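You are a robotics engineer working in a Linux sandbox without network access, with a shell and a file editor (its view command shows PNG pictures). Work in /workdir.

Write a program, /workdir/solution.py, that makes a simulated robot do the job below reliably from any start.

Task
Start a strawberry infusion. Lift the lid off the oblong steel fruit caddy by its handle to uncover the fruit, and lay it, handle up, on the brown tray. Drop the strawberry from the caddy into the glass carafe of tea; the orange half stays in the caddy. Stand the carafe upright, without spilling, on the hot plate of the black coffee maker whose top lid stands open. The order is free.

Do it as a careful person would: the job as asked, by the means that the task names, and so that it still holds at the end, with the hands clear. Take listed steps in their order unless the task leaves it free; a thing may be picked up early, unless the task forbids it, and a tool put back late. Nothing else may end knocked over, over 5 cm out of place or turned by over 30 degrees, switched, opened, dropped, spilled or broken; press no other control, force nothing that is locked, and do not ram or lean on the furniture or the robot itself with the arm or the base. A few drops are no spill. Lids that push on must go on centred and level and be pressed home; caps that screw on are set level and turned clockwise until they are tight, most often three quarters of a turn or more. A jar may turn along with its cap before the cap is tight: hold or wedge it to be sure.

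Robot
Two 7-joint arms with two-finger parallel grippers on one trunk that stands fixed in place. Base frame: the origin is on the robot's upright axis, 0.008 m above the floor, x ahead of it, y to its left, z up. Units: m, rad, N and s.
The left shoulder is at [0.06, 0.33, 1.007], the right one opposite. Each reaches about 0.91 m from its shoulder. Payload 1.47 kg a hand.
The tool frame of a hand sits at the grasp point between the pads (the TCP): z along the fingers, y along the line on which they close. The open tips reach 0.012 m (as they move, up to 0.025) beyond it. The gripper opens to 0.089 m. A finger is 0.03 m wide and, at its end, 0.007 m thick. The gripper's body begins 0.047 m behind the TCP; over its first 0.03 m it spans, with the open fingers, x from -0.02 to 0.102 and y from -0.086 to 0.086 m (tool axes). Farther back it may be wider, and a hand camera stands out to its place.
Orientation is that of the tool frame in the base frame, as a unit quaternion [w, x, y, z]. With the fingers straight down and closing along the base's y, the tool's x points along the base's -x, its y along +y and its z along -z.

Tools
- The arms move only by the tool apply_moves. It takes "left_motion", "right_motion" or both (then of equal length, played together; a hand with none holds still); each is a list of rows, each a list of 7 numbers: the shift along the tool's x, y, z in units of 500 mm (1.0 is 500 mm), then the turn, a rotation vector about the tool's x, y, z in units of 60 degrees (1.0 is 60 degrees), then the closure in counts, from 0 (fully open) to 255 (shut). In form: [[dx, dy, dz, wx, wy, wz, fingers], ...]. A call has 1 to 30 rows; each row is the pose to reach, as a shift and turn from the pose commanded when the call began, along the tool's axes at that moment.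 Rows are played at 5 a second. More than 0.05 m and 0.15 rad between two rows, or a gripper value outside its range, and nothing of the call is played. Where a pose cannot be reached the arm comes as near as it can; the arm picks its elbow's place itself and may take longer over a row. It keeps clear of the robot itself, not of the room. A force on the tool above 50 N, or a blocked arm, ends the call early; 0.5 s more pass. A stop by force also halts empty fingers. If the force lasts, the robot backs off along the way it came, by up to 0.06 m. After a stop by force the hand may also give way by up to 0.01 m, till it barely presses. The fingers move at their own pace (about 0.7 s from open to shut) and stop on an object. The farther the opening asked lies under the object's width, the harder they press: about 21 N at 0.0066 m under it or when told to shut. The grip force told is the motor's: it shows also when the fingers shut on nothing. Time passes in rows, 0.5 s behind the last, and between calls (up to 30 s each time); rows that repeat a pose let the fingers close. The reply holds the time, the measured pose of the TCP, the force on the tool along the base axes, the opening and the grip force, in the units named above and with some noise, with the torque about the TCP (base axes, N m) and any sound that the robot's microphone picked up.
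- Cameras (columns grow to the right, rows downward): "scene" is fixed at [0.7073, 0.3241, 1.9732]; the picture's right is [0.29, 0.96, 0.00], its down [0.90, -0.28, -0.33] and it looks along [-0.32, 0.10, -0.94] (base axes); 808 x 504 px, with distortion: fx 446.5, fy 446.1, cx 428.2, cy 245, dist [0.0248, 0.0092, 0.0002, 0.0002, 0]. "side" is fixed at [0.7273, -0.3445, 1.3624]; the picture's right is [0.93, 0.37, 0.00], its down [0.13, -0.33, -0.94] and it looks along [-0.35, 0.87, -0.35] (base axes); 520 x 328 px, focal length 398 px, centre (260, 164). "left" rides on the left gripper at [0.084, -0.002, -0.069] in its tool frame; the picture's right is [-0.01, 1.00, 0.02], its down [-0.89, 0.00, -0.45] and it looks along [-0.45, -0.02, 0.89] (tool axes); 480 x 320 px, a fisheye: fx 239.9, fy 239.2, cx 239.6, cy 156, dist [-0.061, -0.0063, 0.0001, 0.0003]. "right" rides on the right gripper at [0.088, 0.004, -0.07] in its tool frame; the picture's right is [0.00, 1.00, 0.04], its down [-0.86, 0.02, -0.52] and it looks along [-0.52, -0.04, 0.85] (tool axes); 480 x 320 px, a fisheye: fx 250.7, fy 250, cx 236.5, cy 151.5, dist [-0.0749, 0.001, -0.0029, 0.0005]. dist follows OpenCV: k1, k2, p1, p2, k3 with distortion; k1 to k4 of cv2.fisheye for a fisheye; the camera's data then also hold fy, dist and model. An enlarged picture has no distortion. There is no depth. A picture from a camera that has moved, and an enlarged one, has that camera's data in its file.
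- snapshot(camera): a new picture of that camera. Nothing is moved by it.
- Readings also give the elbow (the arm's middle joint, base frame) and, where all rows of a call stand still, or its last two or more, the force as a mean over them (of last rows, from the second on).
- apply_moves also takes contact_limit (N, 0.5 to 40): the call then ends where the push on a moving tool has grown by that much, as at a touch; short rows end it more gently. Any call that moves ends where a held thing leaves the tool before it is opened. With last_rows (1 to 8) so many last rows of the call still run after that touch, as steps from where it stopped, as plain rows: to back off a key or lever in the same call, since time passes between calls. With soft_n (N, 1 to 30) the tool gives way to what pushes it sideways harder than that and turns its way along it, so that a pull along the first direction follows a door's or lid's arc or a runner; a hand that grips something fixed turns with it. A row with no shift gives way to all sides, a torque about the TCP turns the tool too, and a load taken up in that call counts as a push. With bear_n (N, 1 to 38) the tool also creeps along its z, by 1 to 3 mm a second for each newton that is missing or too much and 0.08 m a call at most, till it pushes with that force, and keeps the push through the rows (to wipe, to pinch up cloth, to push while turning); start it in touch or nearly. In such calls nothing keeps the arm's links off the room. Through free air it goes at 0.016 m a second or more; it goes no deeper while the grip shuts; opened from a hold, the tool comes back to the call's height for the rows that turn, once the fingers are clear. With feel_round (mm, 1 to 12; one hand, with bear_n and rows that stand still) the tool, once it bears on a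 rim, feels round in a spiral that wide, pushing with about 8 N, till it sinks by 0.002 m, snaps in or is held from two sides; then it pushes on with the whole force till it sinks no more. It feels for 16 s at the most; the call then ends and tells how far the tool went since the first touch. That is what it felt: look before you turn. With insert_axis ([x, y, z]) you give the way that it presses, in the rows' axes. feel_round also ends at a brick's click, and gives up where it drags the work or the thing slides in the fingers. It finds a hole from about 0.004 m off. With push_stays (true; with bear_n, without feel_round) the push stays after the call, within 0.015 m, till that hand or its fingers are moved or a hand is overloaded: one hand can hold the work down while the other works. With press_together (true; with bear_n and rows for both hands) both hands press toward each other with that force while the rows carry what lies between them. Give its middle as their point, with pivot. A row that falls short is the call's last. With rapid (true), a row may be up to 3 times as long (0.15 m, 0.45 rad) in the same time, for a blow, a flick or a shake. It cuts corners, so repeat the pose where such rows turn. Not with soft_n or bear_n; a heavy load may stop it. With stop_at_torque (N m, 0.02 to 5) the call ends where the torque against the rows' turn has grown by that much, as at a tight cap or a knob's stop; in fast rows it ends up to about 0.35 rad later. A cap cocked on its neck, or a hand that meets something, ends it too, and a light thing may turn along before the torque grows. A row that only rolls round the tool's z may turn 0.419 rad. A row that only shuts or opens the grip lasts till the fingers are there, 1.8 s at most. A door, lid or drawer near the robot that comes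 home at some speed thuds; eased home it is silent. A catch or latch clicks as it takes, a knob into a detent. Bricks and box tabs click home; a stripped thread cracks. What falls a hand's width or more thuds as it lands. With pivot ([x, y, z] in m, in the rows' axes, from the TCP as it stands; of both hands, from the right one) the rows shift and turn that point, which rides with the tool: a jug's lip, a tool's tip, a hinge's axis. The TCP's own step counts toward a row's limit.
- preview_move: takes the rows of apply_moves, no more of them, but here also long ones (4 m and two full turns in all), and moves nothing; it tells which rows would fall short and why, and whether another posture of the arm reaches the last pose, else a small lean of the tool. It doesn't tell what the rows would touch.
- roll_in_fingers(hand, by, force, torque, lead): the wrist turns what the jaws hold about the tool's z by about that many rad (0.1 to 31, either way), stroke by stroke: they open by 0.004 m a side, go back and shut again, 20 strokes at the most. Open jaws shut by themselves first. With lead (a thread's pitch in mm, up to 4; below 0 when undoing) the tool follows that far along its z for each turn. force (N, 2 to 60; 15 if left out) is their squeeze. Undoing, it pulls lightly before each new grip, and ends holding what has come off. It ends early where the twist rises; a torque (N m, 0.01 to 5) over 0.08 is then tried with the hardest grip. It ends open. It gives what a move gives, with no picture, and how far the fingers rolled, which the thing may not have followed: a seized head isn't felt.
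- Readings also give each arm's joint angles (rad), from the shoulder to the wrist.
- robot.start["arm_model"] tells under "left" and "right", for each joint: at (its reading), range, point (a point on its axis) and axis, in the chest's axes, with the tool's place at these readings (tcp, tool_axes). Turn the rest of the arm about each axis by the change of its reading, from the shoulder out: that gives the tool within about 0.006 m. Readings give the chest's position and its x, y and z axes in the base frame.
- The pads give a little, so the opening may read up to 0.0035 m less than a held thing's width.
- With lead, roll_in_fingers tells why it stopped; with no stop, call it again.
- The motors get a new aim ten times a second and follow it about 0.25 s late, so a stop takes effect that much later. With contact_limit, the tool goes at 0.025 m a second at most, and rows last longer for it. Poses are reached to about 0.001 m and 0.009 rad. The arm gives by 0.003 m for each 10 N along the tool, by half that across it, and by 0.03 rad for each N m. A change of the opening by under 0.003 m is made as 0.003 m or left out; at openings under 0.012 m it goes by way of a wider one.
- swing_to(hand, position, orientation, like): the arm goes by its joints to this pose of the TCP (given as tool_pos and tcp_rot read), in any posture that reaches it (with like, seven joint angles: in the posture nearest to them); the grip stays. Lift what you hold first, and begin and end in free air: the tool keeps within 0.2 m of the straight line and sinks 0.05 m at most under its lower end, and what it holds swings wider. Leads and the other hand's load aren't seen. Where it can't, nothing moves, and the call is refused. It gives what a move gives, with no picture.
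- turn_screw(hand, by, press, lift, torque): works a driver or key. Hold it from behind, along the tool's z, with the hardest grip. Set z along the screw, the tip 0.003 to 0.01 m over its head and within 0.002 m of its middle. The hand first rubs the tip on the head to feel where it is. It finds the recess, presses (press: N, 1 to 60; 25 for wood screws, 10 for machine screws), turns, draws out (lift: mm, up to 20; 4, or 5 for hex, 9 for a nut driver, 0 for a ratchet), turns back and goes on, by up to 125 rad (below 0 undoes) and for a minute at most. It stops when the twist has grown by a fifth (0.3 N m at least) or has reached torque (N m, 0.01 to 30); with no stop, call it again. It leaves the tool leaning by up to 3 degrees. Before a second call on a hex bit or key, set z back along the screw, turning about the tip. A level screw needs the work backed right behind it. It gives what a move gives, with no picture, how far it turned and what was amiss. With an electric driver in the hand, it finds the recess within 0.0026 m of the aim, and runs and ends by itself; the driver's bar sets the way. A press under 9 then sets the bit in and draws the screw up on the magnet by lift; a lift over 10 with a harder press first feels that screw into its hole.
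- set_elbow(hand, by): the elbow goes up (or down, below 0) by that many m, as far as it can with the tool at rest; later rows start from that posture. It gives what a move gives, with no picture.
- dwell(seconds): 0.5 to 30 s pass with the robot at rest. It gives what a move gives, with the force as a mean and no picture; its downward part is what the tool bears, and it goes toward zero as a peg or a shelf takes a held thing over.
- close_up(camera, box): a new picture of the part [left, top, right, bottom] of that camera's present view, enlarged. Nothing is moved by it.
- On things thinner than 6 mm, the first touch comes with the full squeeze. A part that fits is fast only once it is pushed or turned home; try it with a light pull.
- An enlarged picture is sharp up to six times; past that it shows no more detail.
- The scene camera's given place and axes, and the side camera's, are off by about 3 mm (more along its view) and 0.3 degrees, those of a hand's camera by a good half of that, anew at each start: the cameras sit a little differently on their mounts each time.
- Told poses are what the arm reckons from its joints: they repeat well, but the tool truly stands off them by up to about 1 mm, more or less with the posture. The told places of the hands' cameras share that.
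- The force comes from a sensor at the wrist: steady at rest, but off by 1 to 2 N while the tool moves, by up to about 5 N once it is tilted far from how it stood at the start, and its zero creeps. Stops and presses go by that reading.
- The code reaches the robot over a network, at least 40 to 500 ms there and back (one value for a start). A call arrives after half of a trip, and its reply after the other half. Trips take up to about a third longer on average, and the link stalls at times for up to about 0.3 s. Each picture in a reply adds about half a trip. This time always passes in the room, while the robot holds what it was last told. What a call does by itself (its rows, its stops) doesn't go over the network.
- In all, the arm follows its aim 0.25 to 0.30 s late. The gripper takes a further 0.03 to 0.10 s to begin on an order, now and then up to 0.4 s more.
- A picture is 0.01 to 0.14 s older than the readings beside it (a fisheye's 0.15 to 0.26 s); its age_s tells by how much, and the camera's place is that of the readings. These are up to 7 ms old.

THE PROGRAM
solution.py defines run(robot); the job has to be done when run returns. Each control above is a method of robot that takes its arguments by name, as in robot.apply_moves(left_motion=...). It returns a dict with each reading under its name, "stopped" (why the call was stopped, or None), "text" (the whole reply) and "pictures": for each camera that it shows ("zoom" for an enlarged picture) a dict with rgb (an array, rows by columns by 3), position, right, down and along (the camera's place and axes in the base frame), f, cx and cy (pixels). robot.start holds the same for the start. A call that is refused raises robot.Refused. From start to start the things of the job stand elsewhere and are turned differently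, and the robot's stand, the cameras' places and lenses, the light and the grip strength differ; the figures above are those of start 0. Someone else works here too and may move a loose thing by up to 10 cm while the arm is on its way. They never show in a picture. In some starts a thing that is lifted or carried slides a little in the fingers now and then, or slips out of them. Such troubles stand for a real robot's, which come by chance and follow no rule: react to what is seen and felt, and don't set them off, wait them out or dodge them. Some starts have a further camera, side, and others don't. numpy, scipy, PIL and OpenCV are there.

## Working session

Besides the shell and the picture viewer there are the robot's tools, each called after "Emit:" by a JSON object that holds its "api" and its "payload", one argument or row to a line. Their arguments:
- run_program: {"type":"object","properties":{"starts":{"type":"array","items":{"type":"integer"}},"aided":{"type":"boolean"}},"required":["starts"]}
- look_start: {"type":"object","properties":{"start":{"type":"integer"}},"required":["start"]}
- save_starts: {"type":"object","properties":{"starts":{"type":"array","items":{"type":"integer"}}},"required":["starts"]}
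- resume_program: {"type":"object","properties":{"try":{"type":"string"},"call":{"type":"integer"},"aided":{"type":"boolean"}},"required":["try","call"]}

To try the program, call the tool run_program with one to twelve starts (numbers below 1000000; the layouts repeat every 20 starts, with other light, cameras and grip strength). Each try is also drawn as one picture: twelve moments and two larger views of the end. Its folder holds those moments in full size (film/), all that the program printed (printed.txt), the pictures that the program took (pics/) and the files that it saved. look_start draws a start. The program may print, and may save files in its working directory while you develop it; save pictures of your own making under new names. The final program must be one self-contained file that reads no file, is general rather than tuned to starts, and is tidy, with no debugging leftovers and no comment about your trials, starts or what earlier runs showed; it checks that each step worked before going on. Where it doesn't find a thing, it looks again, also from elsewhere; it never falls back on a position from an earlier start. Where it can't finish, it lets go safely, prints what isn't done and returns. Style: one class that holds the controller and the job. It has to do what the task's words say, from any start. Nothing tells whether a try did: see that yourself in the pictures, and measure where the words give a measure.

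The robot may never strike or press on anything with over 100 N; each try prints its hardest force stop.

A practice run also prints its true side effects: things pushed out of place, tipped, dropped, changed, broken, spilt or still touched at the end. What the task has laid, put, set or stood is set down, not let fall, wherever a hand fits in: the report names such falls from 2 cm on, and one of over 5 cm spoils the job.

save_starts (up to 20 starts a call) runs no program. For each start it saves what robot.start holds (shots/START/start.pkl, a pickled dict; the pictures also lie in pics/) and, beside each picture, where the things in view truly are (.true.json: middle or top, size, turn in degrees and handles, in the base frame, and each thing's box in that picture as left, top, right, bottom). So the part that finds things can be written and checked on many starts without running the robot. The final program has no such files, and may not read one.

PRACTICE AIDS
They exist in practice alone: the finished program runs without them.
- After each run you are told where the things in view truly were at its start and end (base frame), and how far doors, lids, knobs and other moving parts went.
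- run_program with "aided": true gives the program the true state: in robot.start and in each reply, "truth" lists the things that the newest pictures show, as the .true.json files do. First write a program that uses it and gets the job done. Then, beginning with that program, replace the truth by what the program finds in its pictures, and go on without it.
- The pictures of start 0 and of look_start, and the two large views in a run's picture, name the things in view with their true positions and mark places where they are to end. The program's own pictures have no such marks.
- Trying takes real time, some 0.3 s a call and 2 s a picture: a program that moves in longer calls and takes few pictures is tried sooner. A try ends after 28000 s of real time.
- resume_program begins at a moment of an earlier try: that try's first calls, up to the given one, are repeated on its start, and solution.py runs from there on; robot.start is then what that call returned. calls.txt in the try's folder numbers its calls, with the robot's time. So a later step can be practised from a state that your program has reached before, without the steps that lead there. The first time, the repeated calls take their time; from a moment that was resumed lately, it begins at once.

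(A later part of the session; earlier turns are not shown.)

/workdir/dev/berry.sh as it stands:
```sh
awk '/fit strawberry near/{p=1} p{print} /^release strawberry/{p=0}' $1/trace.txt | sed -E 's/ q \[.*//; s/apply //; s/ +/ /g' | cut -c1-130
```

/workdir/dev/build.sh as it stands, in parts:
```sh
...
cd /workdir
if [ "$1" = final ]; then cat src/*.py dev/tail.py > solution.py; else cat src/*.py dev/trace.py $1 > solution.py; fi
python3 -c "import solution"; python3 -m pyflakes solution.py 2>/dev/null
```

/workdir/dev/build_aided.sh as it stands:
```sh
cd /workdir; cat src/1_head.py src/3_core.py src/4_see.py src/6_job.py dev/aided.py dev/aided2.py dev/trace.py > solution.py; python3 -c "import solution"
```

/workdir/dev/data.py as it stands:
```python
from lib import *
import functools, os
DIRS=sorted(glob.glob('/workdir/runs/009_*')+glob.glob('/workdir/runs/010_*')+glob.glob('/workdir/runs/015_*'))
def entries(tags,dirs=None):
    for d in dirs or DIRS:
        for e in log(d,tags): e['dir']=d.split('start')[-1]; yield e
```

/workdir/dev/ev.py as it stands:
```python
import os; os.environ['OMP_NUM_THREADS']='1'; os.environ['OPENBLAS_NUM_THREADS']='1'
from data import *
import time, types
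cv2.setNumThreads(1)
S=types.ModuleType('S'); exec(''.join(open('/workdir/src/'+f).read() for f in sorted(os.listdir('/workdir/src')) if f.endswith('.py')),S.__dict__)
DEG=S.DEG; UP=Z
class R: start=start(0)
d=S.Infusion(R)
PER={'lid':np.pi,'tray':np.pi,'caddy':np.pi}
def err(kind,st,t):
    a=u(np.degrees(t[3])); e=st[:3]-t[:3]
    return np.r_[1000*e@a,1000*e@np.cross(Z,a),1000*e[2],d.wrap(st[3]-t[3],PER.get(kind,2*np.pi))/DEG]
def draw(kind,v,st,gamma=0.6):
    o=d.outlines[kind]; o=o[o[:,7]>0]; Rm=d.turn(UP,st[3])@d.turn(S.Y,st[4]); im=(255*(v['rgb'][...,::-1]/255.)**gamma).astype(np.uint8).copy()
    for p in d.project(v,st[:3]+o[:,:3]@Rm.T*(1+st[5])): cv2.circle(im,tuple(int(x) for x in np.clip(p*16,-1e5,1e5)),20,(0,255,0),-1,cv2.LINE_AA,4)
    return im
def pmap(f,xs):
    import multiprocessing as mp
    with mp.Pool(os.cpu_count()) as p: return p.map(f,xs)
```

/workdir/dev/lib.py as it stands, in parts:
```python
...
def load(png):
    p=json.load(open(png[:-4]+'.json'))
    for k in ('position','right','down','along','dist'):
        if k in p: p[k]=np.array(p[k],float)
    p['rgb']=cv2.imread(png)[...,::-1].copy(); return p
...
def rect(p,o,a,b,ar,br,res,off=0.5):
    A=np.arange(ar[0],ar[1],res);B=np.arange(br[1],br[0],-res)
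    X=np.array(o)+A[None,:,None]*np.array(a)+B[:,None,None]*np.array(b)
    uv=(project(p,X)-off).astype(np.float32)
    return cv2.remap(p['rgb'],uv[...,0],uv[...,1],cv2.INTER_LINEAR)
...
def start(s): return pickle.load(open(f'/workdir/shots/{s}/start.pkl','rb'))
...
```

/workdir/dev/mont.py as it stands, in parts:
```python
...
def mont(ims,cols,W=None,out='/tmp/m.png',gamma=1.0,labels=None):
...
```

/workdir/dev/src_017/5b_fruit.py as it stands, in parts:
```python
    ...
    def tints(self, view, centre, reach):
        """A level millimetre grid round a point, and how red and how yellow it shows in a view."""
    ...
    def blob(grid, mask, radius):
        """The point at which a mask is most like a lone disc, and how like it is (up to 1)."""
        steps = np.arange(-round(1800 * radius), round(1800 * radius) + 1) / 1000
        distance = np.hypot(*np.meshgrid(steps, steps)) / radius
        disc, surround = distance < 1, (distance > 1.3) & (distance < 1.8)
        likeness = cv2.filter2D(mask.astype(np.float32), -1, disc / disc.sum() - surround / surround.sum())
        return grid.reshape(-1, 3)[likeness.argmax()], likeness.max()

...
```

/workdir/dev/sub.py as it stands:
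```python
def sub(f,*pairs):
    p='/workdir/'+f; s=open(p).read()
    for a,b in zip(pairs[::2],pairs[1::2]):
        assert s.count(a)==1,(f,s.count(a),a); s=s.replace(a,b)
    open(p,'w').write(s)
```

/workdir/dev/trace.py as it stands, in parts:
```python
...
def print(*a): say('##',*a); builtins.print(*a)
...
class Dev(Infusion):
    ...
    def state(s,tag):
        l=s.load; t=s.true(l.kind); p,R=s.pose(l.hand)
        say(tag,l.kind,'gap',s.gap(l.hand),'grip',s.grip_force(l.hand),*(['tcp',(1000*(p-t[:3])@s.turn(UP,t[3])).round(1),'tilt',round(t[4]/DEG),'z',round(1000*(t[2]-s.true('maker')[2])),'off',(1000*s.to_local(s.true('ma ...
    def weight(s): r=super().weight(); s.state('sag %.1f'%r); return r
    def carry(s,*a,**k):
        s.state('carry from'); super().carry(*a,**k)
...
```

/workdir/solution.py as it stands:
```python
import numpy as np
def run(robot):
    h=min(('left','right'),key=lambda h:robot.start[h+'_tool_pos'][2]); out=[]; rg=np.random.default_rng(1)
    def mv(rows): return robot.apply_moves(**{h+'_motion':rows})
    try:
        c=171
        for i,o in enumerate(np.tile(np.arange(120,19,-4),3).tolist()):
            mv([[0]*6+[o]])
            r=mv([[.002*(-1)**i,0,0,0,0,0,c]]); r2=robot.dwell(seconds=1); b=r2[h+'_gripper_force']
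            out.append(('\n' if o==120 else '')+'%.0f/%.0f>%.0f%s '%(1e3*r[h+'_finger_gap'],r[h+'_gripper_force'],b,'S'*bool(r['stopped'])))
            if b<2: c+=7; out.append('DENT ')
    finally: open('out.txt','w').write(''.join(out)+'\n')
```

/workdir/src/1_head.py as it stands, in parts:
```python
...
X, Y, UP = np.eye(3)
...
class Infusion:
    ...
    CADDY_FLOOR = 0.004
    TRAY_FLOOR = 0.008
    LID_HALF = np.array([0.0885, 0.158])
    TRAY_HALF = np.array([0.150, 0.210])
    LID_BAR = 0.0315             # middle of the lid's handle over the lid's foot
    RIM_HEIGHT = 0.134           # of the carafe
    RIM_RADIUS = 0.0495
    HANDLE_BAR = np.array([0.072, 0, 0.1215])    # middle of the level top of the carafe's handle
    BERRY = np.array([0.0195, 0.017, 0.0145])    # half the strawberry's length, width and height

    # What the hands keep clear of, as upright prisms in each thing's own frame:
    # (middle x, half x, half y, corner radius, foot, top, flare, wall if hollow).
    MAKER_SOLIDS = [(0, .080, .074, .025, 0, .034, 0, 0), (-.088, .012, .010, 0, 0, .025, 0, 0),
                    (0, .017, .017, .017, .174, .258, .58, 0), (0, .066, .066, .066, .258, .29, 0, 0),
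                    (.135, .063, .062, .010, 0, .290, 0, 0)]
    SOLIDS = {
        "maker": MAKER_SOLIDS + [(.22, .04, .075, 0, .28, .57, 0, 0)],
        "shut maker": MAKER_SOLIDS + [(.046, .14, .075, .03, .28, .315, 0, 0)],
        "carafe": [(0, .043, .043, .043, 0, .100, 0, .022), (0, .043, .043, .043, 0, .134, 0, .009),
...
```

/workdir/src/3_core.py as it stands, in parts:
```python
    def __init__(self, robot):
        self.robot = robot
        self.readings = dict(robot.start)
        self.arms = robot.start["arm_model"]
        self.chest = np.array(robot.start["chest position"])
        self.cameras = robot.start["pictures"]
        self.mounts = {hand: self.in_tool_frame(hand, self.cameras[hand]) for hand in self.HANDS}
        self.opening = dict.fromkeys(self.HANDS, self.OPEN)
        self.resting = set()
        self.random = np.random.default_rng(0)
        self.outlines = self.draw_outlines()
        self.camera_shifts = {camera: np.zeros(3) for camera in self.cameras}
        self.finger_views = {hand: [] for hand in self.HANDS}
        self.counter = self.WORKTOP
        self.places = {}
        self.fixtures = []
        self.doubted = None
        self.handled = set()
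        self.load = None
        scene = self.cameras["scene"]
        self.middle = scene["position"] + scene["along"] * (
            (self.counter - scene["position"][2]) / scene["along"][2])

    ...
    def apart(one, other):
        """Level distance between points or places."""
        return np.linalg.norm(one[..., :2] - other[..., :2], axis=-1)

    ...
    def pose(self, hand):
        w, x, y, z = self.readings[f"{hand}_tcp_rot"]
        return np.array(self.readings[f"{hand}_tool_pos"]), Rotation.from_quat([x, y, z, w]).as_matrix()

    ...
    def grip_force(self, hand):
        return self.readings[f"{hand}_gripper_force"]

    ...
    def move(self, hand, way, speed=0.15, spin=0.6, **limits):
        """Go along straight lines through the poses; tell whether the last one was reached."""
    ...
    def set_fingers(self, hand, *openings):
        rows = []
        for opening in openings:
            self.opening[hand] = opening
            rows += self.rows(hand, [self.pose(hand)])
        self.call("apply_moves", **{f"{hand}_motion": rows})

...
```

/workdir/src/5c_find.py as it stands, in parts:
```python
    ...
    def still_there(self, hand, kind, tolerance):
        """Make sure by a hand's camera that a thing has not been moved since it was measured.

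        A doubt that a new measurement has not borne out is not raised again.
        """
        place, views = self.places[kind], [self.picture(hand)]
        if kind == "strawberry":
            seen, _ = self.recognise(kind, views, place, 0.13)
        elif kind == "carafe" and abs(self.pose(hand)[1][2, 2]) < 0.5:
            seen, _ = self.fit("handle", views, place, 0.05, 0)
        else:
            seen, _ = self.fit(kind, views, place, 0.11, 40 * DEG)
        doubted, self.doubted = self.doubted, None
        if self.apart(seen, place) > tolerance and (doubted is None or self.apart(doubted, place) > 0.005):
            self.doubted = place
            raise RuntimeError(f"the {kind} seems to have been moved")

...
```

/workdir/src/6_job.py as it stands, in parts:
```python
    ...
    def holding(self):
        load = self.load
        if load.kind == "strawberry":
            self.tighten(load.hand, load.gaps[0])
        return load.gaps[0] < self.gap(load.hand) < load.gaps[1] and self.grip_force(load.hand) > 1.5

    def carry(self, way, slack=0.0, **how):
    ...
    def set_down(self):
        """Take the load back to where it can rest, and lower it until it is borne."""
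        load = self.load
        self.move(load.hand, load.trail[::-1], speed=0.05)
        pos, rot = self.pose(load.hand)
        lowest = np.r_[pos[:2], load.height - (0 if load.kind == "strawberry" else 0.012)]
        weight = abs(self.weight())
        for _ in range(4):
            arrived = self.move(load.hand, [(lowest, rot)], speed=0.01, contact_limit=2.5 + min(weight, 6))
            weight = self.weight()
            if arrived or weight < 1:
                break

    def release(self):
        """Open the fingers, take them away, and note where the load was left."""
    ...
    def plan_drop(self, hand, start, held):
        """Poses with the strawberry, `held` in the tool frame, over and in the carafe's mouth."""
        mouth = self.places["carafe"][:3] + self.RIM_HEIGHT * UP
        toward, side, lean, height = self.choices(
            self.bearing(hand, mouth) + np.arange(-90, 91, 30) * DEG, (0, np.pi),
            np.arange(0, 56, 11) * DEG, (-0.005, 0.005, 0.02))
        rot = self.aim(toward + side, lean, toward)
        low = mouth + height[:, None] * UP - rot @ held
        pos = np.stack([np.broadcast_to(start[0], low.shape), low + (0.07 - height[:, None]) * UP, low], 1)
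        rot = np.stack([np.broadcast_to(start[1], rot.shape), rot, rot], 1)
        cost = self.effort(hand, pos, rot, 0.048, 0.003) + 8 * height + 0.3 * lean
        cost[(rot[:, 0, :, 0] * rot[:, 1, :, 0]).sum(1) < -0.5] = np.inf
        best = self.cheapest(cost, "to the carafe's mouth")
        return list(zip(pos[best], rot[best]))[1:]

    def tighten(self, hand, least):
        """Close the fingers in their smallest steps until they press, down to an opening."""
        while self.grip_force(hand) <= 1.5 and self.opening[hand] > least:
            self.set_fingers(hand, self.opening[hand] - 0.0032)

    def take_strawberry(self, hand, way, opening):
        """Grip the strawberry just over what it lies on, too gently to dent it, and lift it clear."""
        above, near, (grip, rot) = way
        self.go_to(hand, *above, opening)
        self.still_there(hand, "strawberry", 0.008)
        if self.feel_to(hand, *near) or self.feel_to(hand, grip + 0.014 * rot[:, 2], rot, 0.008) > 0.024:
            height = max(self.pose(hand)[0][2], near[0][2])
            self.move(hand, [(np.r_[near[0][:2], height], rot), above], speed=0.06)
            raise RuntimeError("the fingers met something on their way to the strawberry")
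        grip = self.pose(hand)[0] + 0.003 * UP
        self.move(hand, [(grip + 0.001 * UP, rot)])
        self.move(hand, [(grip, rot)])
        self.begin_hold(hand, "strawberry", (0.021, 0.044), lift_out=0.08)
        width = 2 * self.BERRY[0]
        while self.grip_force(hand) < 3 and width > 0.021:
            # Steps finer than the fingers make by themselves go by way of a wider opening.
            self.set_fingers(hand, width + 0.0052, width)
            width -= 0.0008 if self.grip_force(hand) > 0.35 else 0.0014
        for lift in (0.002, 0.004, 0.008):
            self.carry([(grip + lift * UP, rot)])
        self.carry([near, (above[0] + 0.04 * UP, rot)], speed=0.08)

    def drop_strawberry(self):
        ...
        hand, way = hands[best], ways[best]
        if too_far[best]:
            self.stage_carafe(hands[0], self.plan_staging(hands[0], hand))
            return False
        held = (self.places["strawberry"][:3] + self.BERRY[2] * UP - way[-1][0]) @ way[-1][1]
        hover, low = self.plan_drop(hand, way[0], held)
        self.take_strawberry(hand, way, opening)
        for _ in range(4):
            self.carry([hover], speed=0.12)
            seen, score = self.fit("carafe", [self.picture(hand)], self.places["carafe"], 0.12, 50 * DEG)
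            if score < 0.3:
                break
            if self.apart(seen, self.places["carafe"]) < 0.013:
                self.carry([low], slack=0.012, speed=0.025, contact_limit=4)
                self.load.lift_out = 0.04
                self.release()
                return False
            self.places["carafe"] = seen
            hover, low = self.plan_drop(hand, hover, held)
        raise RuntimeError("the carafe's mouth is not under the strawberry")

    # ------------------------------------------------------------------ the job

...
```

Emit:
{"api": "resume_program", "payload": {
  "try": "019_start46",
  "call": 99
}}

```text
start 46: the program ran to its end; ended at 505 s after 234 calls; force stops 0; side effects: strawberry is still touched; picture: runs/028_start46/film.png
truly, at the start (base frame, m): pan lid middle [0.448, 0.414, 0.972], turned 62.0 degrees; serving tray middle [0.706, 0.622, 0.865], turned 141.0 degrees; coffee carafe middle [0.054, 0.724, 0.923], turned 163.0 degrees; front coffee maker hot plate top [0.367, 0.846, 0.889], turned -48.0 degrees; food pan middle [0.457, 0.416, 0.905], turned 63.0 degrees
truly, at the end (base frame, m): pan lid middle [0.708, 0.616, 0.883], turned 51.0 degrees; serving tray middle [0.706, 0.622, 0.865], turned 141.0 degrees; coffee carafe middle [0.054, 0.724, 0.923], turned 163.0 degrees; front coffee maker hot plate top [0.367, 0.846, 0.889], turned -48.0 degrees; food pan middle [0.457, 0.416, 0.905], turned 63.0 degrees; orange half middle [0.528, 0.379, 0.877], turned 63.0 degrees; front coffee maker switch middle [0.303, 0.788, 0.869], turned to -0.0 degrees (shut 0.0, open 44.0); microwave counter left sliding door middle [0.487, 0.29, 0.492], slid to 0.0 (shut 0.0, open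 0.354)
truly, parts that move: middle coffee maker switch turns from 0 (shut) to 44 (open) degrees: -0 at the start, -0 to -0 on the way, -0 at the end; middle coffee maker lid turns from 0 (shut) to 100 (open) degrees: -0 at the start, -0 to -0 on the way, -0 at the end; front coffee maker switch turns from 0 (shut) to 44 (open) degrees: -0 at the start, -0 to -0 on the way, -0 at the end; front coffee maker lid turns from 0 (shut) to 100 (open) degrees: 100 at the start, 100 to 100 on the way, 100 at the end; microwave door turns from 0 (shut) to 95 (open) degrees: 0 at the start, 0 to 0 on the way, 0 at the end; microwave counter left sliding door slides from 0 (shut) to 354 (open) mm: 0 at the start, 0 to 0 on the way, 0 at the end
```

```bash
cd /workdir; cat runs/028*/out.txt
```

```text
32/6>6 32/6>6 32/6>6 32/6>6 32/5>5 32/6>5 32/6>6 32/5>6 32/5>5 32/5>5 32/6>5 32/6>6 32/6>5 32/5>5 32/5>6 32/6>6 32/6>6 32/6>6 32/6>6 32/6>7 32/6>7 32/5>5 32/5>4 32/5>6 32/6>6 32/6>5 
32/5>5 32/6>6 32/6>6 32/6>6 32/6>5 32/5>6 32/6>6 32/5>6 32/5>6 32/6>6 32/6>6 32/6>5 32/6>6 32/5>6 32/6>6 32/6>5 32/5>6 32/6>7 32/5>6 32/5>5 32/6>6 32/6>6 32/6>6 32/6>6 32/5>7 32/6>6 
32/6>6 32/6>6 32/6>6 32/6>6 32/6>6 32/6>6 32/5>6 32/6>5 32/5>6 32/6>5 32/6>6 32/5>6 32/5>6 32/6>5 32/6>5 32/6>5 32/6>5 32/5>5 32/7>6 32/5>5 32/5>5 32/6>7 32/6>6 32/6>6 32/6>5 32/7>6 
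```

```bash
cd /workdir
cat > dev/e7.py <<'E'
import numpy as np
def run(robot):
    h=min(('left','right'),key=lambda h:robot.start[h+'_tool_pos'][2]); out=[]
    def mv(rows): return robot.apply_moves(**{h+'_motion':rows})
    try:
        add=0
        for c in (162,163,164,165,166,170):
            out.append('\n%d: '%c)
            for i in range(12):
                mv([[0]*6+[c+add-10]])
                r=mv([[0]*6+[c+add]]); b=r[h+'_gripper_force']; s=bool(r['stopped'])
                out.append('%.1f%s '%(b,'S'*s))
                if s or b>9: add+=6; out.append('DENT ')
    finally: open('out.txt','w').write(''.join(out)+'\n')
E
cp dev/e7.py solution.py
```

```text
(no output)
```

Emit:
{"api": "resume_program", "payload": {
  "try": "019_start46",
  "call": 99
}}

```text
start 46: the program ran to its end; ended at 342 s after 144 calls; force stops 0; side effects: strawberry broken; strawberry is still touched; picture: runs/029_start46/film.png
truly, at the start (base frame, m): pan lid middle [0.448, 0.414, 0.972], turned 62.0 degrees; serving tray middle [0.706, 0.622, 0.865], turned 141.0 degrees; coffee carafe middle [0.054, 0.724, 0.923], turned 163.0 degrees; front coffee maker hot plate top [0.367, 0.846, 0.889], turned -48.0 degrees; food pan middle [0.457, 0.416, 0.905], turned 63.0 degrees
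truly, at the end (base frame, m): pan lid middle [0.708, 0.616, 0.883], turned 51.0 degrees; serving tray middle [0.706, 0.622, 0.865], turned 141.0 degrees; strawberry middle [0.414, 0.423, 0.874], turned 58.0 degrees; coffee carafe middle [0.054, 0.724, 0.923], turned 163.0 degrees; front coffee maker hot plate top [0.367, 0.846, 0.889], turned -48.0 degrees; food pan middle [0.457, 0.416, 0.905], turned 63.0 degrees; orange half middle [0.528, 0.379, 0.877], turned 63.0 degrees; microwave counter left sliding door middle [0.487, 0.29, 0.492], slid to 0.0 (shut 0.0, open 0.354)
truly, parts that move: microwave counter left sliding door slides from 0 (shut) to 354 (open) mm: 0 at the start, 0 to 0 on the way, 0 at the end
```

```bash
cd /workdir; cat runs/029*/out.txt
```

```text
162: 0.6 1.7 0.1S DENT 3.8 1.8 2.5 0.2 0.0 0.1 0.1 0.0 0.1 
163: 0.9 0.1 0.1 0.1 0.0 0.1 0.1 0.0 0.1 0.0 0.0 0.0 
164: 0.8 0.5 0.1 0.5 0.6 0.1 0.0 0.1 0.0 0.1 0.1 0.1 
165: 1.2 0.2 0.1 1.4 0.5 0.4 0.3 1.1 0.9 0.3 1.3 1.1 
166: 1.7 1.0 1.4 1.4 2.1 1.0 1.0 0.6 0.8 1.5 0.9 1.9 
170: 6.8S DENT 12.5 DENT 6.5 6.0 6.0 6.1 6.1 6.4 5.7 6.3 6.4 5.8 
```

```bash
cd /workdir
cat > dev/e7.py <<'E'
def run(robot):
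    h='left'; out=[]
    for c in (171,171,174,174,177,177,171,171):
        robot.apply_moves(left_motion=[[0]*6+[117]])
        r=robot.apply_moves(left_motion=[[0]*6+[c]]); r2=robot.dwell(seconds=12 if c==177 else 1)
        out.append('%d: %.1f/%.1f>%.1f'%(c,1e3*r2[h+'_finger_gap'],r[h+'_gripper_force'],r2[h+'_gripper_force']))
    print(*out)
E
cp dev/e7.py solution.py
```

```text
(no output)
```

Emit:
{"api": "resume_program", "payload": {
  "try": "019_start46",
  "call": 99
}}

```text
start 46: the program ran to its end; ended at 225 s after 24 calls; force stops 0; side effects: strawberry is still touched; picture: runs/030_start46/film.png
truly, at the start (base frame, m): pan lid middle [0.448, 0.414, 0.972], turned 62.0 degrees; serving tray middle [0.706, 0.622, 0.865], turned 141.0 degrees; coffee carafe middle [0.054, 0.724, 0.923], turned 163.0 degrees; front coffee maker hot plate top [0.367, 0.846, 0.889], turned -48.0 degrees; food pan middle [0.457, 0.416, 0.905], turned 63.0 degrees
truly, at the end (base frame, m): pan lid middle [0.708, 0.616, 0.883], turned 51.0 degrees; serving tray middle [0.706, 0.622, 0.865], turned 141.0 degrees; strawberry middle [0.414, 0.423, 0.874], turned 57.0 degrees; coffee carafe middle [0.054, 0.724, 0.923], turned 163.0 degrees; front coffee maker hot plate top [0.367, 0.846, 0.889], turned -48.0 degrees; food pan middle [0.457, 0.416, 0.905], turned 63.0 degrees; orange half middle [0.528, 0.379, 0.877], turned 63.0 degrees; microwave counter left sliding door middle [0.487, 0.29, 0.492], slid to 0.0 (shut 0.0, open 0.354)
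truly, parts that move: microwave counter left sliding door slides from 0 (shut) to 354 (open) mm: 0 at the start, 0 to 0 on the way, 0 at the end
171: 31.6/5.9>5.9 171: 31.6/5.3>6.1 174: 31.6/7.6>8.1 174: 31.6/7.5>7.2 177: 31.2/10.0>9.8 177: 31.2/10.9>10.3 171: 32.0/5.4>5.5 171: 31.6/5.2>5.3
```

```bash
cd /workdir; cd dev; python3 - <<'E'
from sub import sub
sub('src/1_head.py','''length, width and height
''','''length, width and height
    PINCH = 0.0286               # opening at which the fingers hold the strawberry with about 6 N
''')
sub('src/6_job.py','''        width = 2 * self.BERRY[0]
        while self.grip_force(hand) < 3 and width > 0.021:
            # Steps finer than the fingers make by themselves go by way of a wider opening.
            self.set_fingers(hand, width + 0.0052, width)
            width -= 0.0008 if self.grip_force(hand) > 0.35 else 0.0014
        for lift in (0.002, 0.004, 0.008):
            self.carry([(grip + lift * UP, rot)])
        self.carry([near, (above[0] + 0.04 * UP, rot)], speed=0.08)
''','''        self.pinch(hand)
        self.carry([near, (above[0] + 0.04 * UP, rot)], speed=0.08)
''','''    def tighten(self, hand, least):
        """Close the fingers in their smallest steps until they press, down to an opening."""
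        while self.grip_force(hand) <= 1.5 and self.opening[hand] > least:
            self.set_fingers(hand, self.opening[hand] - 0.0032)
''','''    def pinch(self, hand):
        """Grip the strawberry and lift it a little; where it comes loose, grip anew and tighter.

        The fingers always close in one go: creeping up on it may bring their full squeeze.
        """
        pos, rot = self.pose(hand)
        for width in self.PINCH - np.array([0, 0.003, 0.006]):
            self.set_fingers(hand, width)
            self.move(hand, [(pos + 0.005 * UP, rot)], speed=0.01)
            if self.grip_force(hand) > 2.5:
                return
            self.move(hand, [(pos, rot)], speed=0.01)
            self.set_fingers(hand, self.load.opening)
        raise RuntimeError("the fingers missed the strawberry")
''','''        load = self.load
        if load.kind == "strawberry":
            self.tighten(load.hand, load.gaps[0])
        return load.gaps[0] < self.gap(load.hand) < load.gaps[1] and self.grip_force(load.hand) > 1.5
''','''        """Tell whether the load is between the fingers; a grip that has gone slack is tightened first."""
        hand, (least, most) = self.load.hand, self.load.gaps
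        if self.grip_force(hand) < 2 and least < self.opening[hand] < most:
            self.set_fingers(hand, self.opening[hand] - 0.0032)
        return least < self.gap(hand) < most and self.grip_force(hand) > 1.5
''','''        self.move(hand, [(grip + 0.001 * UP, rot)])
        self.move(hand, [(grip, rot)])
''','''        self.move(hand, [(grip, rot)])
''')
sub('dev/trace.py',"    def weight(s)","    def pinch(s,h): s.state('pinch'); super().pinch(h)\n    def weight(s)")
E
sh build.sh
```

```text
(no output)
```

Emit:
{"api": "run_program", "payload": {
  "starts": [51,67,54,58,63,65]
}}

```text
start 51: the program ran to its end; ended at 817 s after 455 calls; force stops 0; side effects: none; picture: runs/031_start51/film.png
truly, at the start (base frame, m): pan lid middle [0.589, -0.157, 0.985], turned -14.0 degrees; serving tray middle [0.877, -0.195, 0.878], turned 87.0 degrees; coffee carafe middle [0.611, 0.256, 0.936], turned -157.0 degrees; front coffee maker hot plate top [0.874, 0.205, 0.902], turned -102.0 degrees; food pan middle [0.586, -0.155, 0.918], turned -13.0 degrees
truly, at the end (base frame, m): pan lid middle [0.876, -0.192, 0.896], turned -3.0 degrees; serving tray middle [0.877, -0.195, 0.878], turned 87.0 degrees; strawberry middle [0.864, 0.215, 0.918], turned -16.0 degrees; coffee carafe middle [0.853, 0.191, 0.97], turned 31.0 degrees; front coffee maker hot plate top [0.874, 0.205, 0.902], turned -102.0 degrees
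truly, parts that move: front coffee maker switch turns from 0 (shut) to 44 (open) degrees: -0 at the start, -0 to -0 on the way, -0 at the end; middle coffee maker switch turns from 0 (shut) to 44 (open) degrees: -0 at the start, -0 to -0 on the way, -0 at the end; middle coffee maker lid turns from 0 (shut) to 100 (open) degrees: -0 at the start, -0 to -0 on the way, -0 at the end; front coffee maker lid turns from 0 (shut) to 100 (open) degrees: 100 at the start, 100 to 100 on the way, 100 at the end; microwave door turns from 0 (shut) to 95 (open) degrees: 0 at the start, 0 to 0 on the way, 0 at the end; microwave counter left sliding door slides from 0 (shut) to 354 (open) mm: 0 at the start, 0 to 0 on the way, 0 at the end; back coffee maker lid turns from 0 (shut) to 100 (open) degrees: -0 at the start, -0 to -0 on the way, -0 at the end
Trouble: the carafe's mouth is not under the strawberry.
Trouble: the carafe's mouth is not under the strawberry.
Trouble: the carafe's mouth is not under the strawberry.
Trouble: the carafe's mouth is not under the strawberry.
Trouble: the carafe's mouth is not under the strawberry.
Trouble: the carafe's mouth is not under the strawberry.
Not done: dropping the strawberry into the carafe.

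start 67: the program ran to its end; ended at 435 s after 219 calls; force stops 0; side effects: none; picture: runs/031_start67/film.png
truly, at the start (base frame, m): pan lid middle [0.604, -0.122, 0.977], turned -9.0 degrees; serving tray middle [0.914, -0.195, 0.869], turned 88.0 degrees; coffee carafe middle [0.672, 0.191, 0.927], turned -25.0 degrees; front coffee maker hot plate top [0.886, 0.205, 0.894], turned -100.0 degrees
truly, at the end (base frame, m): pan lid middle [0.888, -0.204, 0.887], turned -3.0 degrees; serving tray middle [0.914, -0.195, 0.869], turned 88.0 degrees; strawberry middle [0.919, 0.188, 0.915], turned 112.0 degrees; coffee carafe middle [0.864, 0.191, 0.961], turned 34.0 degrees; front coffee maker hot plate top [0.886, 0.205, 0.894], turned -100.0 degrees
truly, parts that move: front coffee maker switch turns from 0 (shut) to 44 (open) degrees: -0 at the start, -0 to -0 on the way, -0 at the end; middle coffee maker lid turns from 0 (shut) to 100 (open) degrees: -0 at the start, -0 to -0 on the way, -0 at the end; middle coffee maker switch turns from 0 (shut) to 44 (open) degrees: -0 at the start, -0 to -0 on the way, -0 at the end; front coffee maker lid turns from 0 (shut) to 100 (open) degrees: 100 at the start, 100 to 100 on the way, 100 at the end; microwave door turns from 0 (shut) to 95 (open) degrees: 0 at the start, 0 to 0 on the way, 0 at the end; microwave counter left sliding door slides from 0 (shut) to 354 (open) mm: 0 at the start, 0 to 0 on the way, 0 at the end
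Trouble: the carafe has sunk in the fingers.
The infusion is started.

start 54: the program ran to its end; ended at 259 s after 161 calls; force stops 0; side effects: none; picture: runs/031_start54/film.png
truly, at the start (base frame, m): pan lid middle [0.494, 0.434, 0.987], turned 45.0 degrees; serving tray middle [0.717, 0.634, 0.878], turned 136.0 degrees; coffee carafe middle [0.164, 0.694, 0.937], turned -112.0 degrees; front coffee maker hot plate top [0.369, 0.861, 0.904], turned -48.0 degrees
truly, at the end (base frame, m): pan lid middle [0.717, 0.632, 0.896], turned 47.0 degrees; serving tray middle [0.717, 0.634, 0.878], turned 136.0 degrees; strawberry middle [0.333, 0.855, 0.925], turned 69.0 degrees; coffee carafe middle [0.351, 0.88, 0.971], turned -52.0 degrees; front coffee maker hot plate top [0.369, 0.861, 0.904], turned -48.0 degrees
truly, parts that move: front coffee maker switch turns from 0 (shut) to 44 (open) degrees: -0 at the start, -0 to -0 on the way, -0 at the end; middle coffee maker switch turns from 0 (shut) to 44 (open) degrees: -0 at the start, -0 to -0 on the way, -0 at the end; middle coffee maker lid turns from 0 (shut) to 100 (open) degrees: -0 at the start, -0 to -0 on the way, -0 at the end; front coffee maker lid turns from 0 (shut) to 100 (open) degrees: 100 at the start, 100 to 100 on the way, 100 at the end; microwave door turns from 0 (shut) to 95 (open) degrees: 0 at the start, 0 to 0 on the way, 0 at the end; microwave counter left sliding door slides from 0 (shut) to 354 (open) mm: 0 at the start, 0 to 0 on the way, 0 at the end; back coffee maker switch turns from 0 (shut) to 44 (open) degrees: -0 at the start, -0 to -0 on the way, -0 at the end; back coffee maker lid turns from 0 (shut) to 100 (open) degrees: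 -0 at the start, -0 to -0 on the way, -0 at the end
The infusion is started.

start 58: the program ran to its end; ended at 291 s after 166 calls; force stops 0; side effects: none; picture: runs/031_start58/film.png
truly, at the start (base frame, m): pan lid middle [0.604, -0.146, 0.97], turned 11.0 degrees; serving tray middle [0.906, -0.187, 0.863], turned 87.0 degrees; coffee carafe middle [0.675, 0.148, 0.921], turned -170.0 degrees; front coffee maker hot plate top [0.891, 0.21, 0.887], turned -100.0 degrees; food pan middle [0.61, -0.143, 0.903], turned 12.0 degrees
truly, at the end (base frame, m): pan lid middle [0.862, -0.192, 0.88], turned -5.0 degrees; serving tray middle [0.906, -0.187, 0.863], turned 87.0 degrees; strawberry middle [0.902, 0.208, 0.907], turned 95.0 degrees; coffee carafe middle [0.899, 0.234, 0.955], turned -117.0 degrees; front coffee maker hot plate top [0.891, 0.21, 0.887], turned -100.0 degrees
truly, parts that move: front coffee maker switch turns from 0 (shut) to 44 (open) degrees: -0 at the start, -0 to -0 on the way, -0 at the end; middle coffee maker lid turns from 0 (shut) to 100 (open) degrees: -0 at the start, -0 to -0 on the way, -0 at the end; middle coffee maker switch turns from 0 (shut) to 44 (open) degrees: -0 at the start, -0 to -0 on the way, -0 at the end; front coffee maker lid turns from 0 (shut) to 100 (open) degrees: 100 at the start, 100 to 100 on the way, 100 at the end; microwave door turns from 0 (shut) to 95 (open) degrees: 0 at the start, 0 to 0 on the way, 0 at the end; microwave counter left sliding door slides from 0 (shut) to 354 (open) mm: 0 at the start, 0 to 0 on the way, 0 at the end; back coffee maker switch turns from 0 (shut) to 44 (open) degrees: -0 at the start, -0 to -0 on the way, -0 at the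 end
The infusion is started.

start 63: the program ran to its end; ended at 341 s after 201 calls; force stops 0; side effects: none; picture: runs/031_start63/film.png
truly, at the start (base frame, m): pan lid middle [0.639, -0.144, 0.98], turned -5.0 degrees; serving tray middle [0.886, -0.242, 0.873], turned 82.0 degrees; coffee carafe middle [0.657, 0.297, 0.931], turned 150.0 degrees; front coffee maker hot plate top [0.915, 0.154, 0.898], turned -105.0 degrees
truly, at the end (base frame, m): pan lid middle [0.881, -0.245, 0.891], turned -8.0 degrees; serving tray middle [0.886, -0.242, 0.873], turned 82.0 degrees; strawberry middle [0.928, 0.144, 0.919], turned 58.0 degrees; coffee carafe middle [0.893, 0.14, 0.965], turned 31.0 degrees; front coffee maker hot plate top [0.915, 0.154, 0.898], turned -105.0 degrees
truly, parts that move: middle coffee maker switch turns from 0 (shut) to 44 (open) degrees: -0 at the start, -0 to -0 on the way, -0 at the end; front coffee maker switch turns from 0 (shut) to 44 (open) degrees: -0 at the start, -0 to -0 on the way, -0 at the end; middle coffee maker lid turns from 0 (shut) to 100 (open) degrees: -0 at the start, -0 to -0 on the way, -0 at the end; front coffee maker lid turns from 0 (shut) to 100 (open) degrees: 100 at the start, 100 to 100 on the way, 100 at the end; microwave door turns from 0 (shut) to 95 (open) degrees: 0 at the start, 0 to 0 on the way, 0 at the end; back coffee maker switch turns from 0 (shut) to 44 (open) degrees: -0 at the start, -0 to -0 on the way, -0 at the end; microwave counter left sliding door slides from 0 (shut) to 354 (open) mm: 0 at the start, 0 to 0 on the way, 0 at the end
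The infusion is started.

start 65: the program ran to its end; ended at 290 s after 182 calls; force stops 0; side effects: none; picture: runs/031_start65/film.png
truly, at the start (base frame, m): pan lid middle [0.534, 0.397, 0.977], turned 43.0 degrees; serving tray middle [0.745, 0.599, 0.87], turned 138.0 degrees; coffee carafe middle [0.151, 0.711, 0.927], turned -3.0 degrees; front coffee maker hot plate top [0.432, 0.845, 0.894], turned -51.0 degrees
truly, at the end (base frame, m): pan lid middle [0.744, 0.601, 0.887], turned 48.0 degrees; serving tray middle [0.745, 0.599, 0.87], turned 138.0 degrees; strawberry middle [0.459, 0.864, 0.916], turned 171.0 degrees; coffee carafe middle [0.417, 0.825, 0.961], turned 64.0 degrees; front coffee maker hot plate top [0.432, 0.845, 0.894], turned -51.0 degrees
truly, parts that move: front coffee maker switch turns from 0 (shut) to 44 (open) degrees: -0 at the start, -0 to -0 on the way, -0 at the end; middle coffee maker switch turns from 0 (shut) to 44 (open) degrees: -0 at the start, -0 to -0 on the way, -0 at the end; middle coffee maker lid turns from 0 (shut) to 100 (open) degrees: -0 at the start, -0 to -0 on the way, -0 at the end; front coffee maker lid turns from 0 (shut) to 100 (open) degrees: 100 at the start, 100 to 100 on the way, 100 at the end; microwave door turns from 0 (shut) to 95 (open) degrees: 0 at the start, 0 to 0 on the way, 0 at the end; microwave counter left sliding door slides from 0 (shut) to 354 (open) mm: 0 at the start, 0 to 0 on the way, 0 at the end; back coffee maker switch turns from 0 (shut) to 44 (open) degrees: -0 at the start, -0 to -0 on the way, -0 at the end
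The infusion is started.
```

```bash
cd /workdir; grep -E "^fit carafe (near|close)" runs/031_start51/trace.txt | sed 's/err None//' | cut -c11-80 | head -16; grep -B12 -A6 "has sunk" runs/031_start67/trace.txt | sed -E 's/ q \[.*//' | cut -c1-110; cd dev; python3 - <<'E'
from ev import *
ims=[]
for e in log('../runs/031_start51',['carafe near'])[:3]:
    v=e['views'][0]; ims+=[draw('carafe',v,np.r_[e['args'][0],0],.9),draw('carafe',v,np.r_[e['place'],0],.9)]
mont(ims[:1]+ims[1::2],4,480)
E
```

```text
 close [0.59  0.248 0.87  0.389 0.   ] score 0.80 
 close [0.59  0.249 0.872 0.386 0.   ] score 0.84 
 near [0.585 0.247 0.872 1.209 0.   ] score 0.29 
 close [0.59  0.249 0.872 0.386 0.   ] score 0.82 
 near [0.586 0.247 0.872 1.144 0.   ] score 0.29 
 close [0.59  0.249 0.873 0.387 0.   ] score 0.83 
 near [0.588 0.249 0.873 1.114 0.   ] score 0.28 
 close [0.59  0.249 0.872 0.385 0.   ] score 0.86 
 near [0.585 0.246 0.872 1.085 0.   ] score 0.28 
 close [0.59  0.249 0.872 0.386 0.   ] score 0.84 
 near [0.586 0.247 0.872 1.126 0.   ] score 0.30 
 close [0.59  0.249 0.872 0.385 0.   ] score 0.84 
 near [0.588 0.25  0.872 1.125 0.   ] score 0.29 
 close [0.59  0.249 0.872 0.386 0.   ] score 0.84 
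 near [0.586 0.242 0.872 1.199 0.   ] score 0.30 
 close [0.59  0.249 0.873 0.386 0.   ] score 0.84 
  .270.5 apply l 1 [0.629 0.208 0.977] F [-0.2, 0.8, 0.4] gap 0.0132 27.8
carry from carafe gap 0.0132 grip 27.8
  .272.3 apply l 4 [0.629 0.208 0.994] F [0.3, -0.5, -0.4] gap 0.0136 15.9
sag -0.9 carafe gap 0.0136 grip 27.9
set_down carafe gap 0.0136 grip 27.9
sag -1.3 carafe gap 0.0136 grip 27.9
  .277.1 apply l 16 [0.628 0.208 0.994] F [-0.2, -0.1, -0.4] gap 0.0136 28.5
  STOP stopped in row 3 (left hand): the force on the tool changed by as much as w
sag -0.5 carafe gap 0.0136 grip 27.8
release carafe gap 0.0136 grip 27.8
  .280.2 apply l 1 [0.629 0.208 0.994] F [0.0, -0.3, -0.3] gap 0.0304 0.0
  .282.4 apply l 6 [0.628 0.209 1.049] F [-0.1, -0.2, -0.4] gap 0.0304 0.0
## Trouble: the carafe has sunk in the fingers.
plan to look closely 2.22 10
  .284.0 apply l 2 [0.6   0.214 1.077] F [0.1, -0.1, -0.9] gap 0.0304 0.0
  .286.0 swing l 0 [0.637 0.208 1.171] F [-0.2, -0.1, -0.2] gap 0.0304 0.1
  .287.6 apply l 1 [0.637 0.208 1.17 ] F [-0.1, -0.4, -0.3] gap 0.0888 0.0
  .291.8 swing l 0 [0.586 0.132 1.142] F [-0.3, -0.3, -0.6] gap 0.0888 0.0
fit carafe close [0.687 0.179 0.861 2.696 0.   ] score 0.88 err None
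```

View /tmp/m.png

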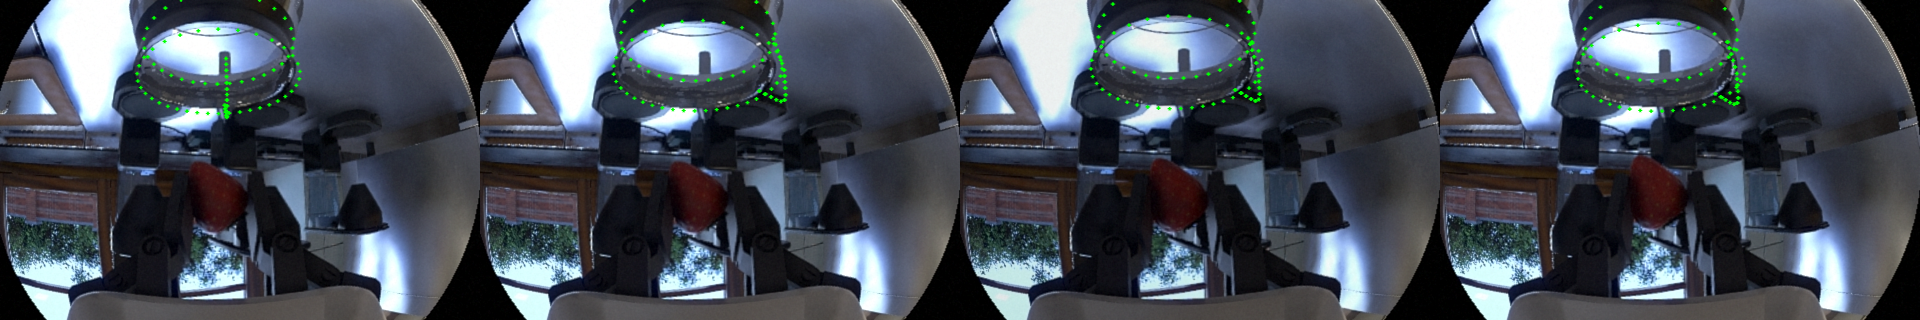

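```bash
cd /workdir/dev; python3 - <<'E'
from sub import sub
sub('src/1_head.py',"self.doubted = None","self.doubted = {}")
sub('src/5c_find.py','''        doubted, self.doubted = self.doubted, None
''','''        doubted = self.doubted.pop(kind, None)
''',"            self.doubted = place\n","            self.doubted[kind] = place\n")
s=open('../src/6_job.py').read()
a=s.index('        for _ in range(4):\n            self.carry([hover]'); b=s.index('    # ------------------------------------------------------------------ the job')
sub('src/6_job.py',s[a:b],'''        self.carry([hover], speed=0.12)
        self.still_there(hand, "carafe", 0.015)
        self.carry([low], slack=0.012, speed=0.025, contact_limit=4)
        self.load.lift_out = 0.04
        self.release()
        return False

''',"+ 8 * height + 0.3 * lean","+ 8 * height + (0.3 + 0.15 * side) * lean")
E
cd ..; for f in runs/01[679]*/trace.txt runs/031*/trace.txt; do echo -n "${f:14:2}: $(grep '^tea' $f | cut -c5- | tr '\n' ' ') "; done; echo; grep -h "strawberry gap" runs/031*/trace.txt | grep -E "^release" | cut -c19- | tr '\n' ';'; grep -h -E "lid gap" runs/019*/trace.txt | grep -E "^(release|carry)" | cut -c1-90
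```

```text
33: 0.67 0.61  34: 0.72 0.68  27: 0.70 0.69  31: 0.69 0.72  38: 0.59 0.63  40: 0.76 0.58  42: 0.58 0.61  44: 0.69 0.57  45: 0.61 0.55  46: 0.75 0.62  27: 0.69 0.75  31: 0.63 0.64  34: 0.00 0.00 0.61 0.79  38: 0.63 0.64  46: 0.76 0.60  51: 0.00 0.00 0.00 0.00 0.00 0.00 0.00 0.00 0.00 0.00 0.00 0.00  54: 0.65 0.69  58: 0.61 0.67  63: 0.04 0.36  65: 0.46 0.31  67: 0.61 0.71  
 gap 0.0308 grip 6.4; gap 0.0308 grip 4.8; gap 0.0308 grip 5.4; gap 0.0308 grip 5.8; gap 0.0312 grip 5.6; gap 0.0308 grip 5.3; gap 0.0304 grip 3.8; gap 0.0304 grip 4.7; gap 0.0312 grip 6.3; gap 0.0341 grip 11.5; gap 0.0312 grip 6.8; gap 0.0304 grip 3.5;carry from lid gap 0.0077 grip 27.6 tcp [-4.4 -0.2 36.6] tilt 0 z 98 off [-222. -371.]
carry from lid gap 0.0077 grip 27.5 tcp [-6.6  0.1 40.3] tilt 1 z 116 off [-209. -440.]
release lid gap 0.0077 grip 28.2 tcp [-6.3  0.3 39.6] tilt 1 z 8 off [  73. -396.]
carry from lid gap 0.0076 grip 27.5 tcp [-6.1 -0.2 38.7] tilt 0 z 99 off [-203. -414.]
carry from lid gap 0.0076 grip 27.7 tcp [-6.2 -0.9 39.7] tilt 0 z 119 off [-199. -439.]
release lid gap 0.0076 grip 28.2 tcp [-6.  -0.  39.2] tilt 0 z 9 off [  85. -392.]
carry from lid gap 0.0076 grip 28.1 tcp [-1.4  1.1 36.1] tilt 0 z 98 off [-194. -401.]
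carry from lid gap 0.0076 grip 27.8 tcp [-1.3  1.2 36.9] tilt 0 z 120 off [-191. -428.]
release lid gap 0.0076 grip 27.8 tcp [-1.9  1.2 41. ] tilt 1 z 7 off [ 106. -402.]
carry from lid gap 0.0077 grip 21.9 tcp [-5.   2.4 39.3] tilt 0 z 99 off [-222. -402.]
carry from lid gap 0.0077 grip 21.8 tcp [-5.6  2.1 41.4] tilt 1 z 118 off [-219. -424.]
release lid gap 0.0077 grip 22.0 tcp [-6.6  1.3 43.4] tilt 1 z 8 off [  44. -393.]
carry from lid gap 0.0076 grip 27.7 tcp [-1.5  0.5 35.6] tilt 0 z 99 off [-229. -375.]
carry from lid gap 0.0076 grip 28.3 tcp [-1.6  0.5 43.9] tilt 1 z 114 off [-218. -448.]
release lid gap 0.0076 grip 27.7 tcp [-2.   1.  43.2] tilt 1 z 8 off [ 100. -399.]Traceback (most recent call last):
  File "<stdin>", line 2, in <module>
  File "/workdir/dev/sub.py", line 4, in sub
    assert s.count(a)==1,(f,s.count(a),a); s=s.replace(a,b)
           ^^^^^^^^^^^^^
AssertionError: ('src/1_head.py', 0, 'self.doubted = None')
```

```bash
cd /workdir/dev; python3 - <<'E'
from sub import sub
sub('src/3_core.py',"self.doubted = None","self.doubted = {}")
sub('src/5c_find.py','''        doubted, self.doubted = self.doubted, None
''','''        doubted = self.doubted.pop(kind, None)
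''',"            self.doubted = place\n","            self.doubted[kind] = place\n")
s=open('../src/6_job.py').read()
a=s.index('        for _ in range(4):\n            self.carry([hover]'); b=s.index('    # ------------------------------------------------------------------ the job')
sub('src/6_job.py',s[a:b],'''        self.carry([hover], speed=0.12)
        self.still_there(hand, "carafe", 0.015)
        self.carry([low], slack=0.012, speed=0.025, contact_limit=4)
        self.load.lift_out = 0.04
        self.release()
        return False

''',"+ 8 * height + 0.3 * lean","+ 8 * height + (0.3 + 0.15 * side) * lean")
from ev import *
ims=[]
for r in ('63','65','54'):
    L=log('../runs/031_start'+r); i=max(k for k,e in enumerate(L) if e['tag']=='strawberry near')
    e=[e for e in L[i:] if e['tag']=='carafe close'][0]
    for v in e['views']: ims.append(rect(v,e['place'][:3]*[1,1,0]+[0,0,e['counter']+.035],[1,0,0],[0,1,0],(-.08,.08),(-.08,.08),.0006)[...,::-1])
cv2.imwrite('/tmp/m.png',np.hstack(ims))
E
```

```text
(no output)
```

View /tmp/m.png

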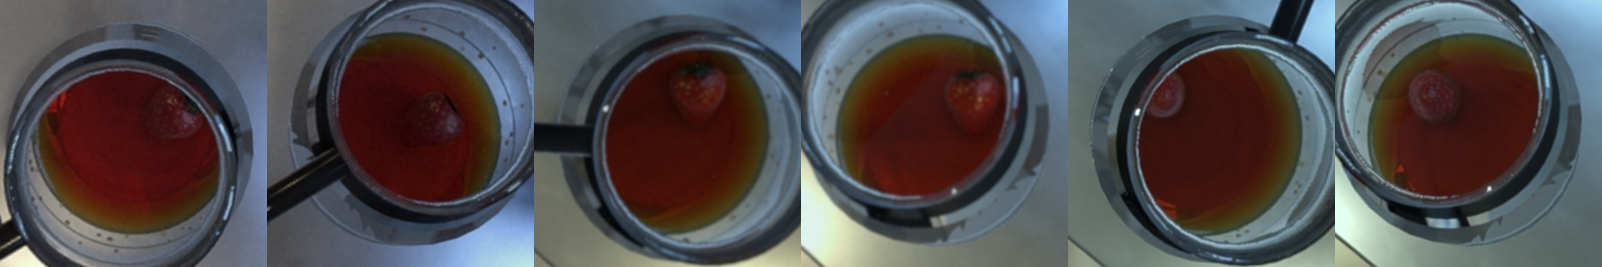

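```bash
cd /workdir/dev; cat > t_tea.py <<'E'
from ev import *
def data(r):
    L=log(r); I=[k for k,e in enumerate(L) if e['tag']=='strawberry near']; out=[]
    if not I: return out
    for k,e in enumerate(L):
        if e['tag']!='carafe close' or abs(e['place'][2]-e['counter'])>.02 or d.apart(e['place'],e['places']['maker'])<.13: continue
        if k and L[k-1]['tag']=='carafe close': continue
        m=e['place'][:3]+.035*UP; out.append((r[-3:],k>I[-1],[(*d.tints(v,m,.08),m) for v in e['views']]))
    return out
D=sum(pmap(data,sorted(sum((glob.glob('../runs/%s_*'%p) for p in sys.argv[1].split(',')),[]))),[])
def sc(f,g,red,yel,m):
    tea=(np.linalg.norm(g-m,axis=-1)<.06)&(red>.5)
    return d.blob(g,tea&f(red-np.median(red[tea]),yel-np.median(yel[tea])),.010)[1] if tea.any() else 0
for n in ('y<-.25','y<-.15','(r+y<-.25)&(y<0)','(r+y<-.2)&(y<-.05)','(r+y<-.15)&(y<0)','y+.3*r<-.2','(r+y<-.25)&(y<.05)'):
    f=eval('lambda r,y:'+n); R=[(round(float(max(sc(f,*v) for v in V)),2),r,p) for r,p,V in D]
    print('%-22s'%n,'pos',[x[:2] for x in sorted(x for x in R if x[2])[:3]],'neg',[x[:2] for x in sorted(x for x in R if not x[2])[-3:]])
print(len(D),sum(x[1] for x in D))
E
python3 t_tea.py 016,017,019,031
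```

```text
y<-.25                 pos [(0.36, 't63'), (0.46, 't65'), (0.58, 't42')] neg [(0.02, 't42'), (0.03, 't38'), (0.05, 't38')]
y<-.15                 pos [(0.53, 't31'), (0.55, 't44'), (0.55, 't65')] neg [(0.15, 't58'), (0.21, 't38'), (0.22, 't38')]
(r+y<-.25)&(y<0)       pos [(0.54, 't42'), (0.54, 't44'), (0.56, 't31')] neg [(0.14, 't42'), (0.17, 't38'), (0.2, 't38')]
(r+y<-.2)&(y<-.05)     pos [(0.54, 't42'), (0.55, 't44'), (0.56, 't31')] neg [(0.17, 't42'), (0.21, 't38'), (0.24, 't38')]
(r+y<-.15)&(y<0)       pos [(0.52, 't51'), (0.54, 't31'), (0.55, 't45')] neg [(0.28, 't42'), (0.39, 't46'), (0.57, 't46')]
y+.3*r<-.2             pos [(0.54, 't44'), (0.55, 't42'), (0.56, 't31')] neg [(0.11, 't58'), (0.16, 't38'), (0.19, 't38')]
(r+y<-.25)&(y<.05)     pos [(0.54, 't42'), (0.54, 't44'), (0.55, 't44')] neg [(0.14, 't42'), (0.17, 't38'), (0.2, 't38')]
96 46
```

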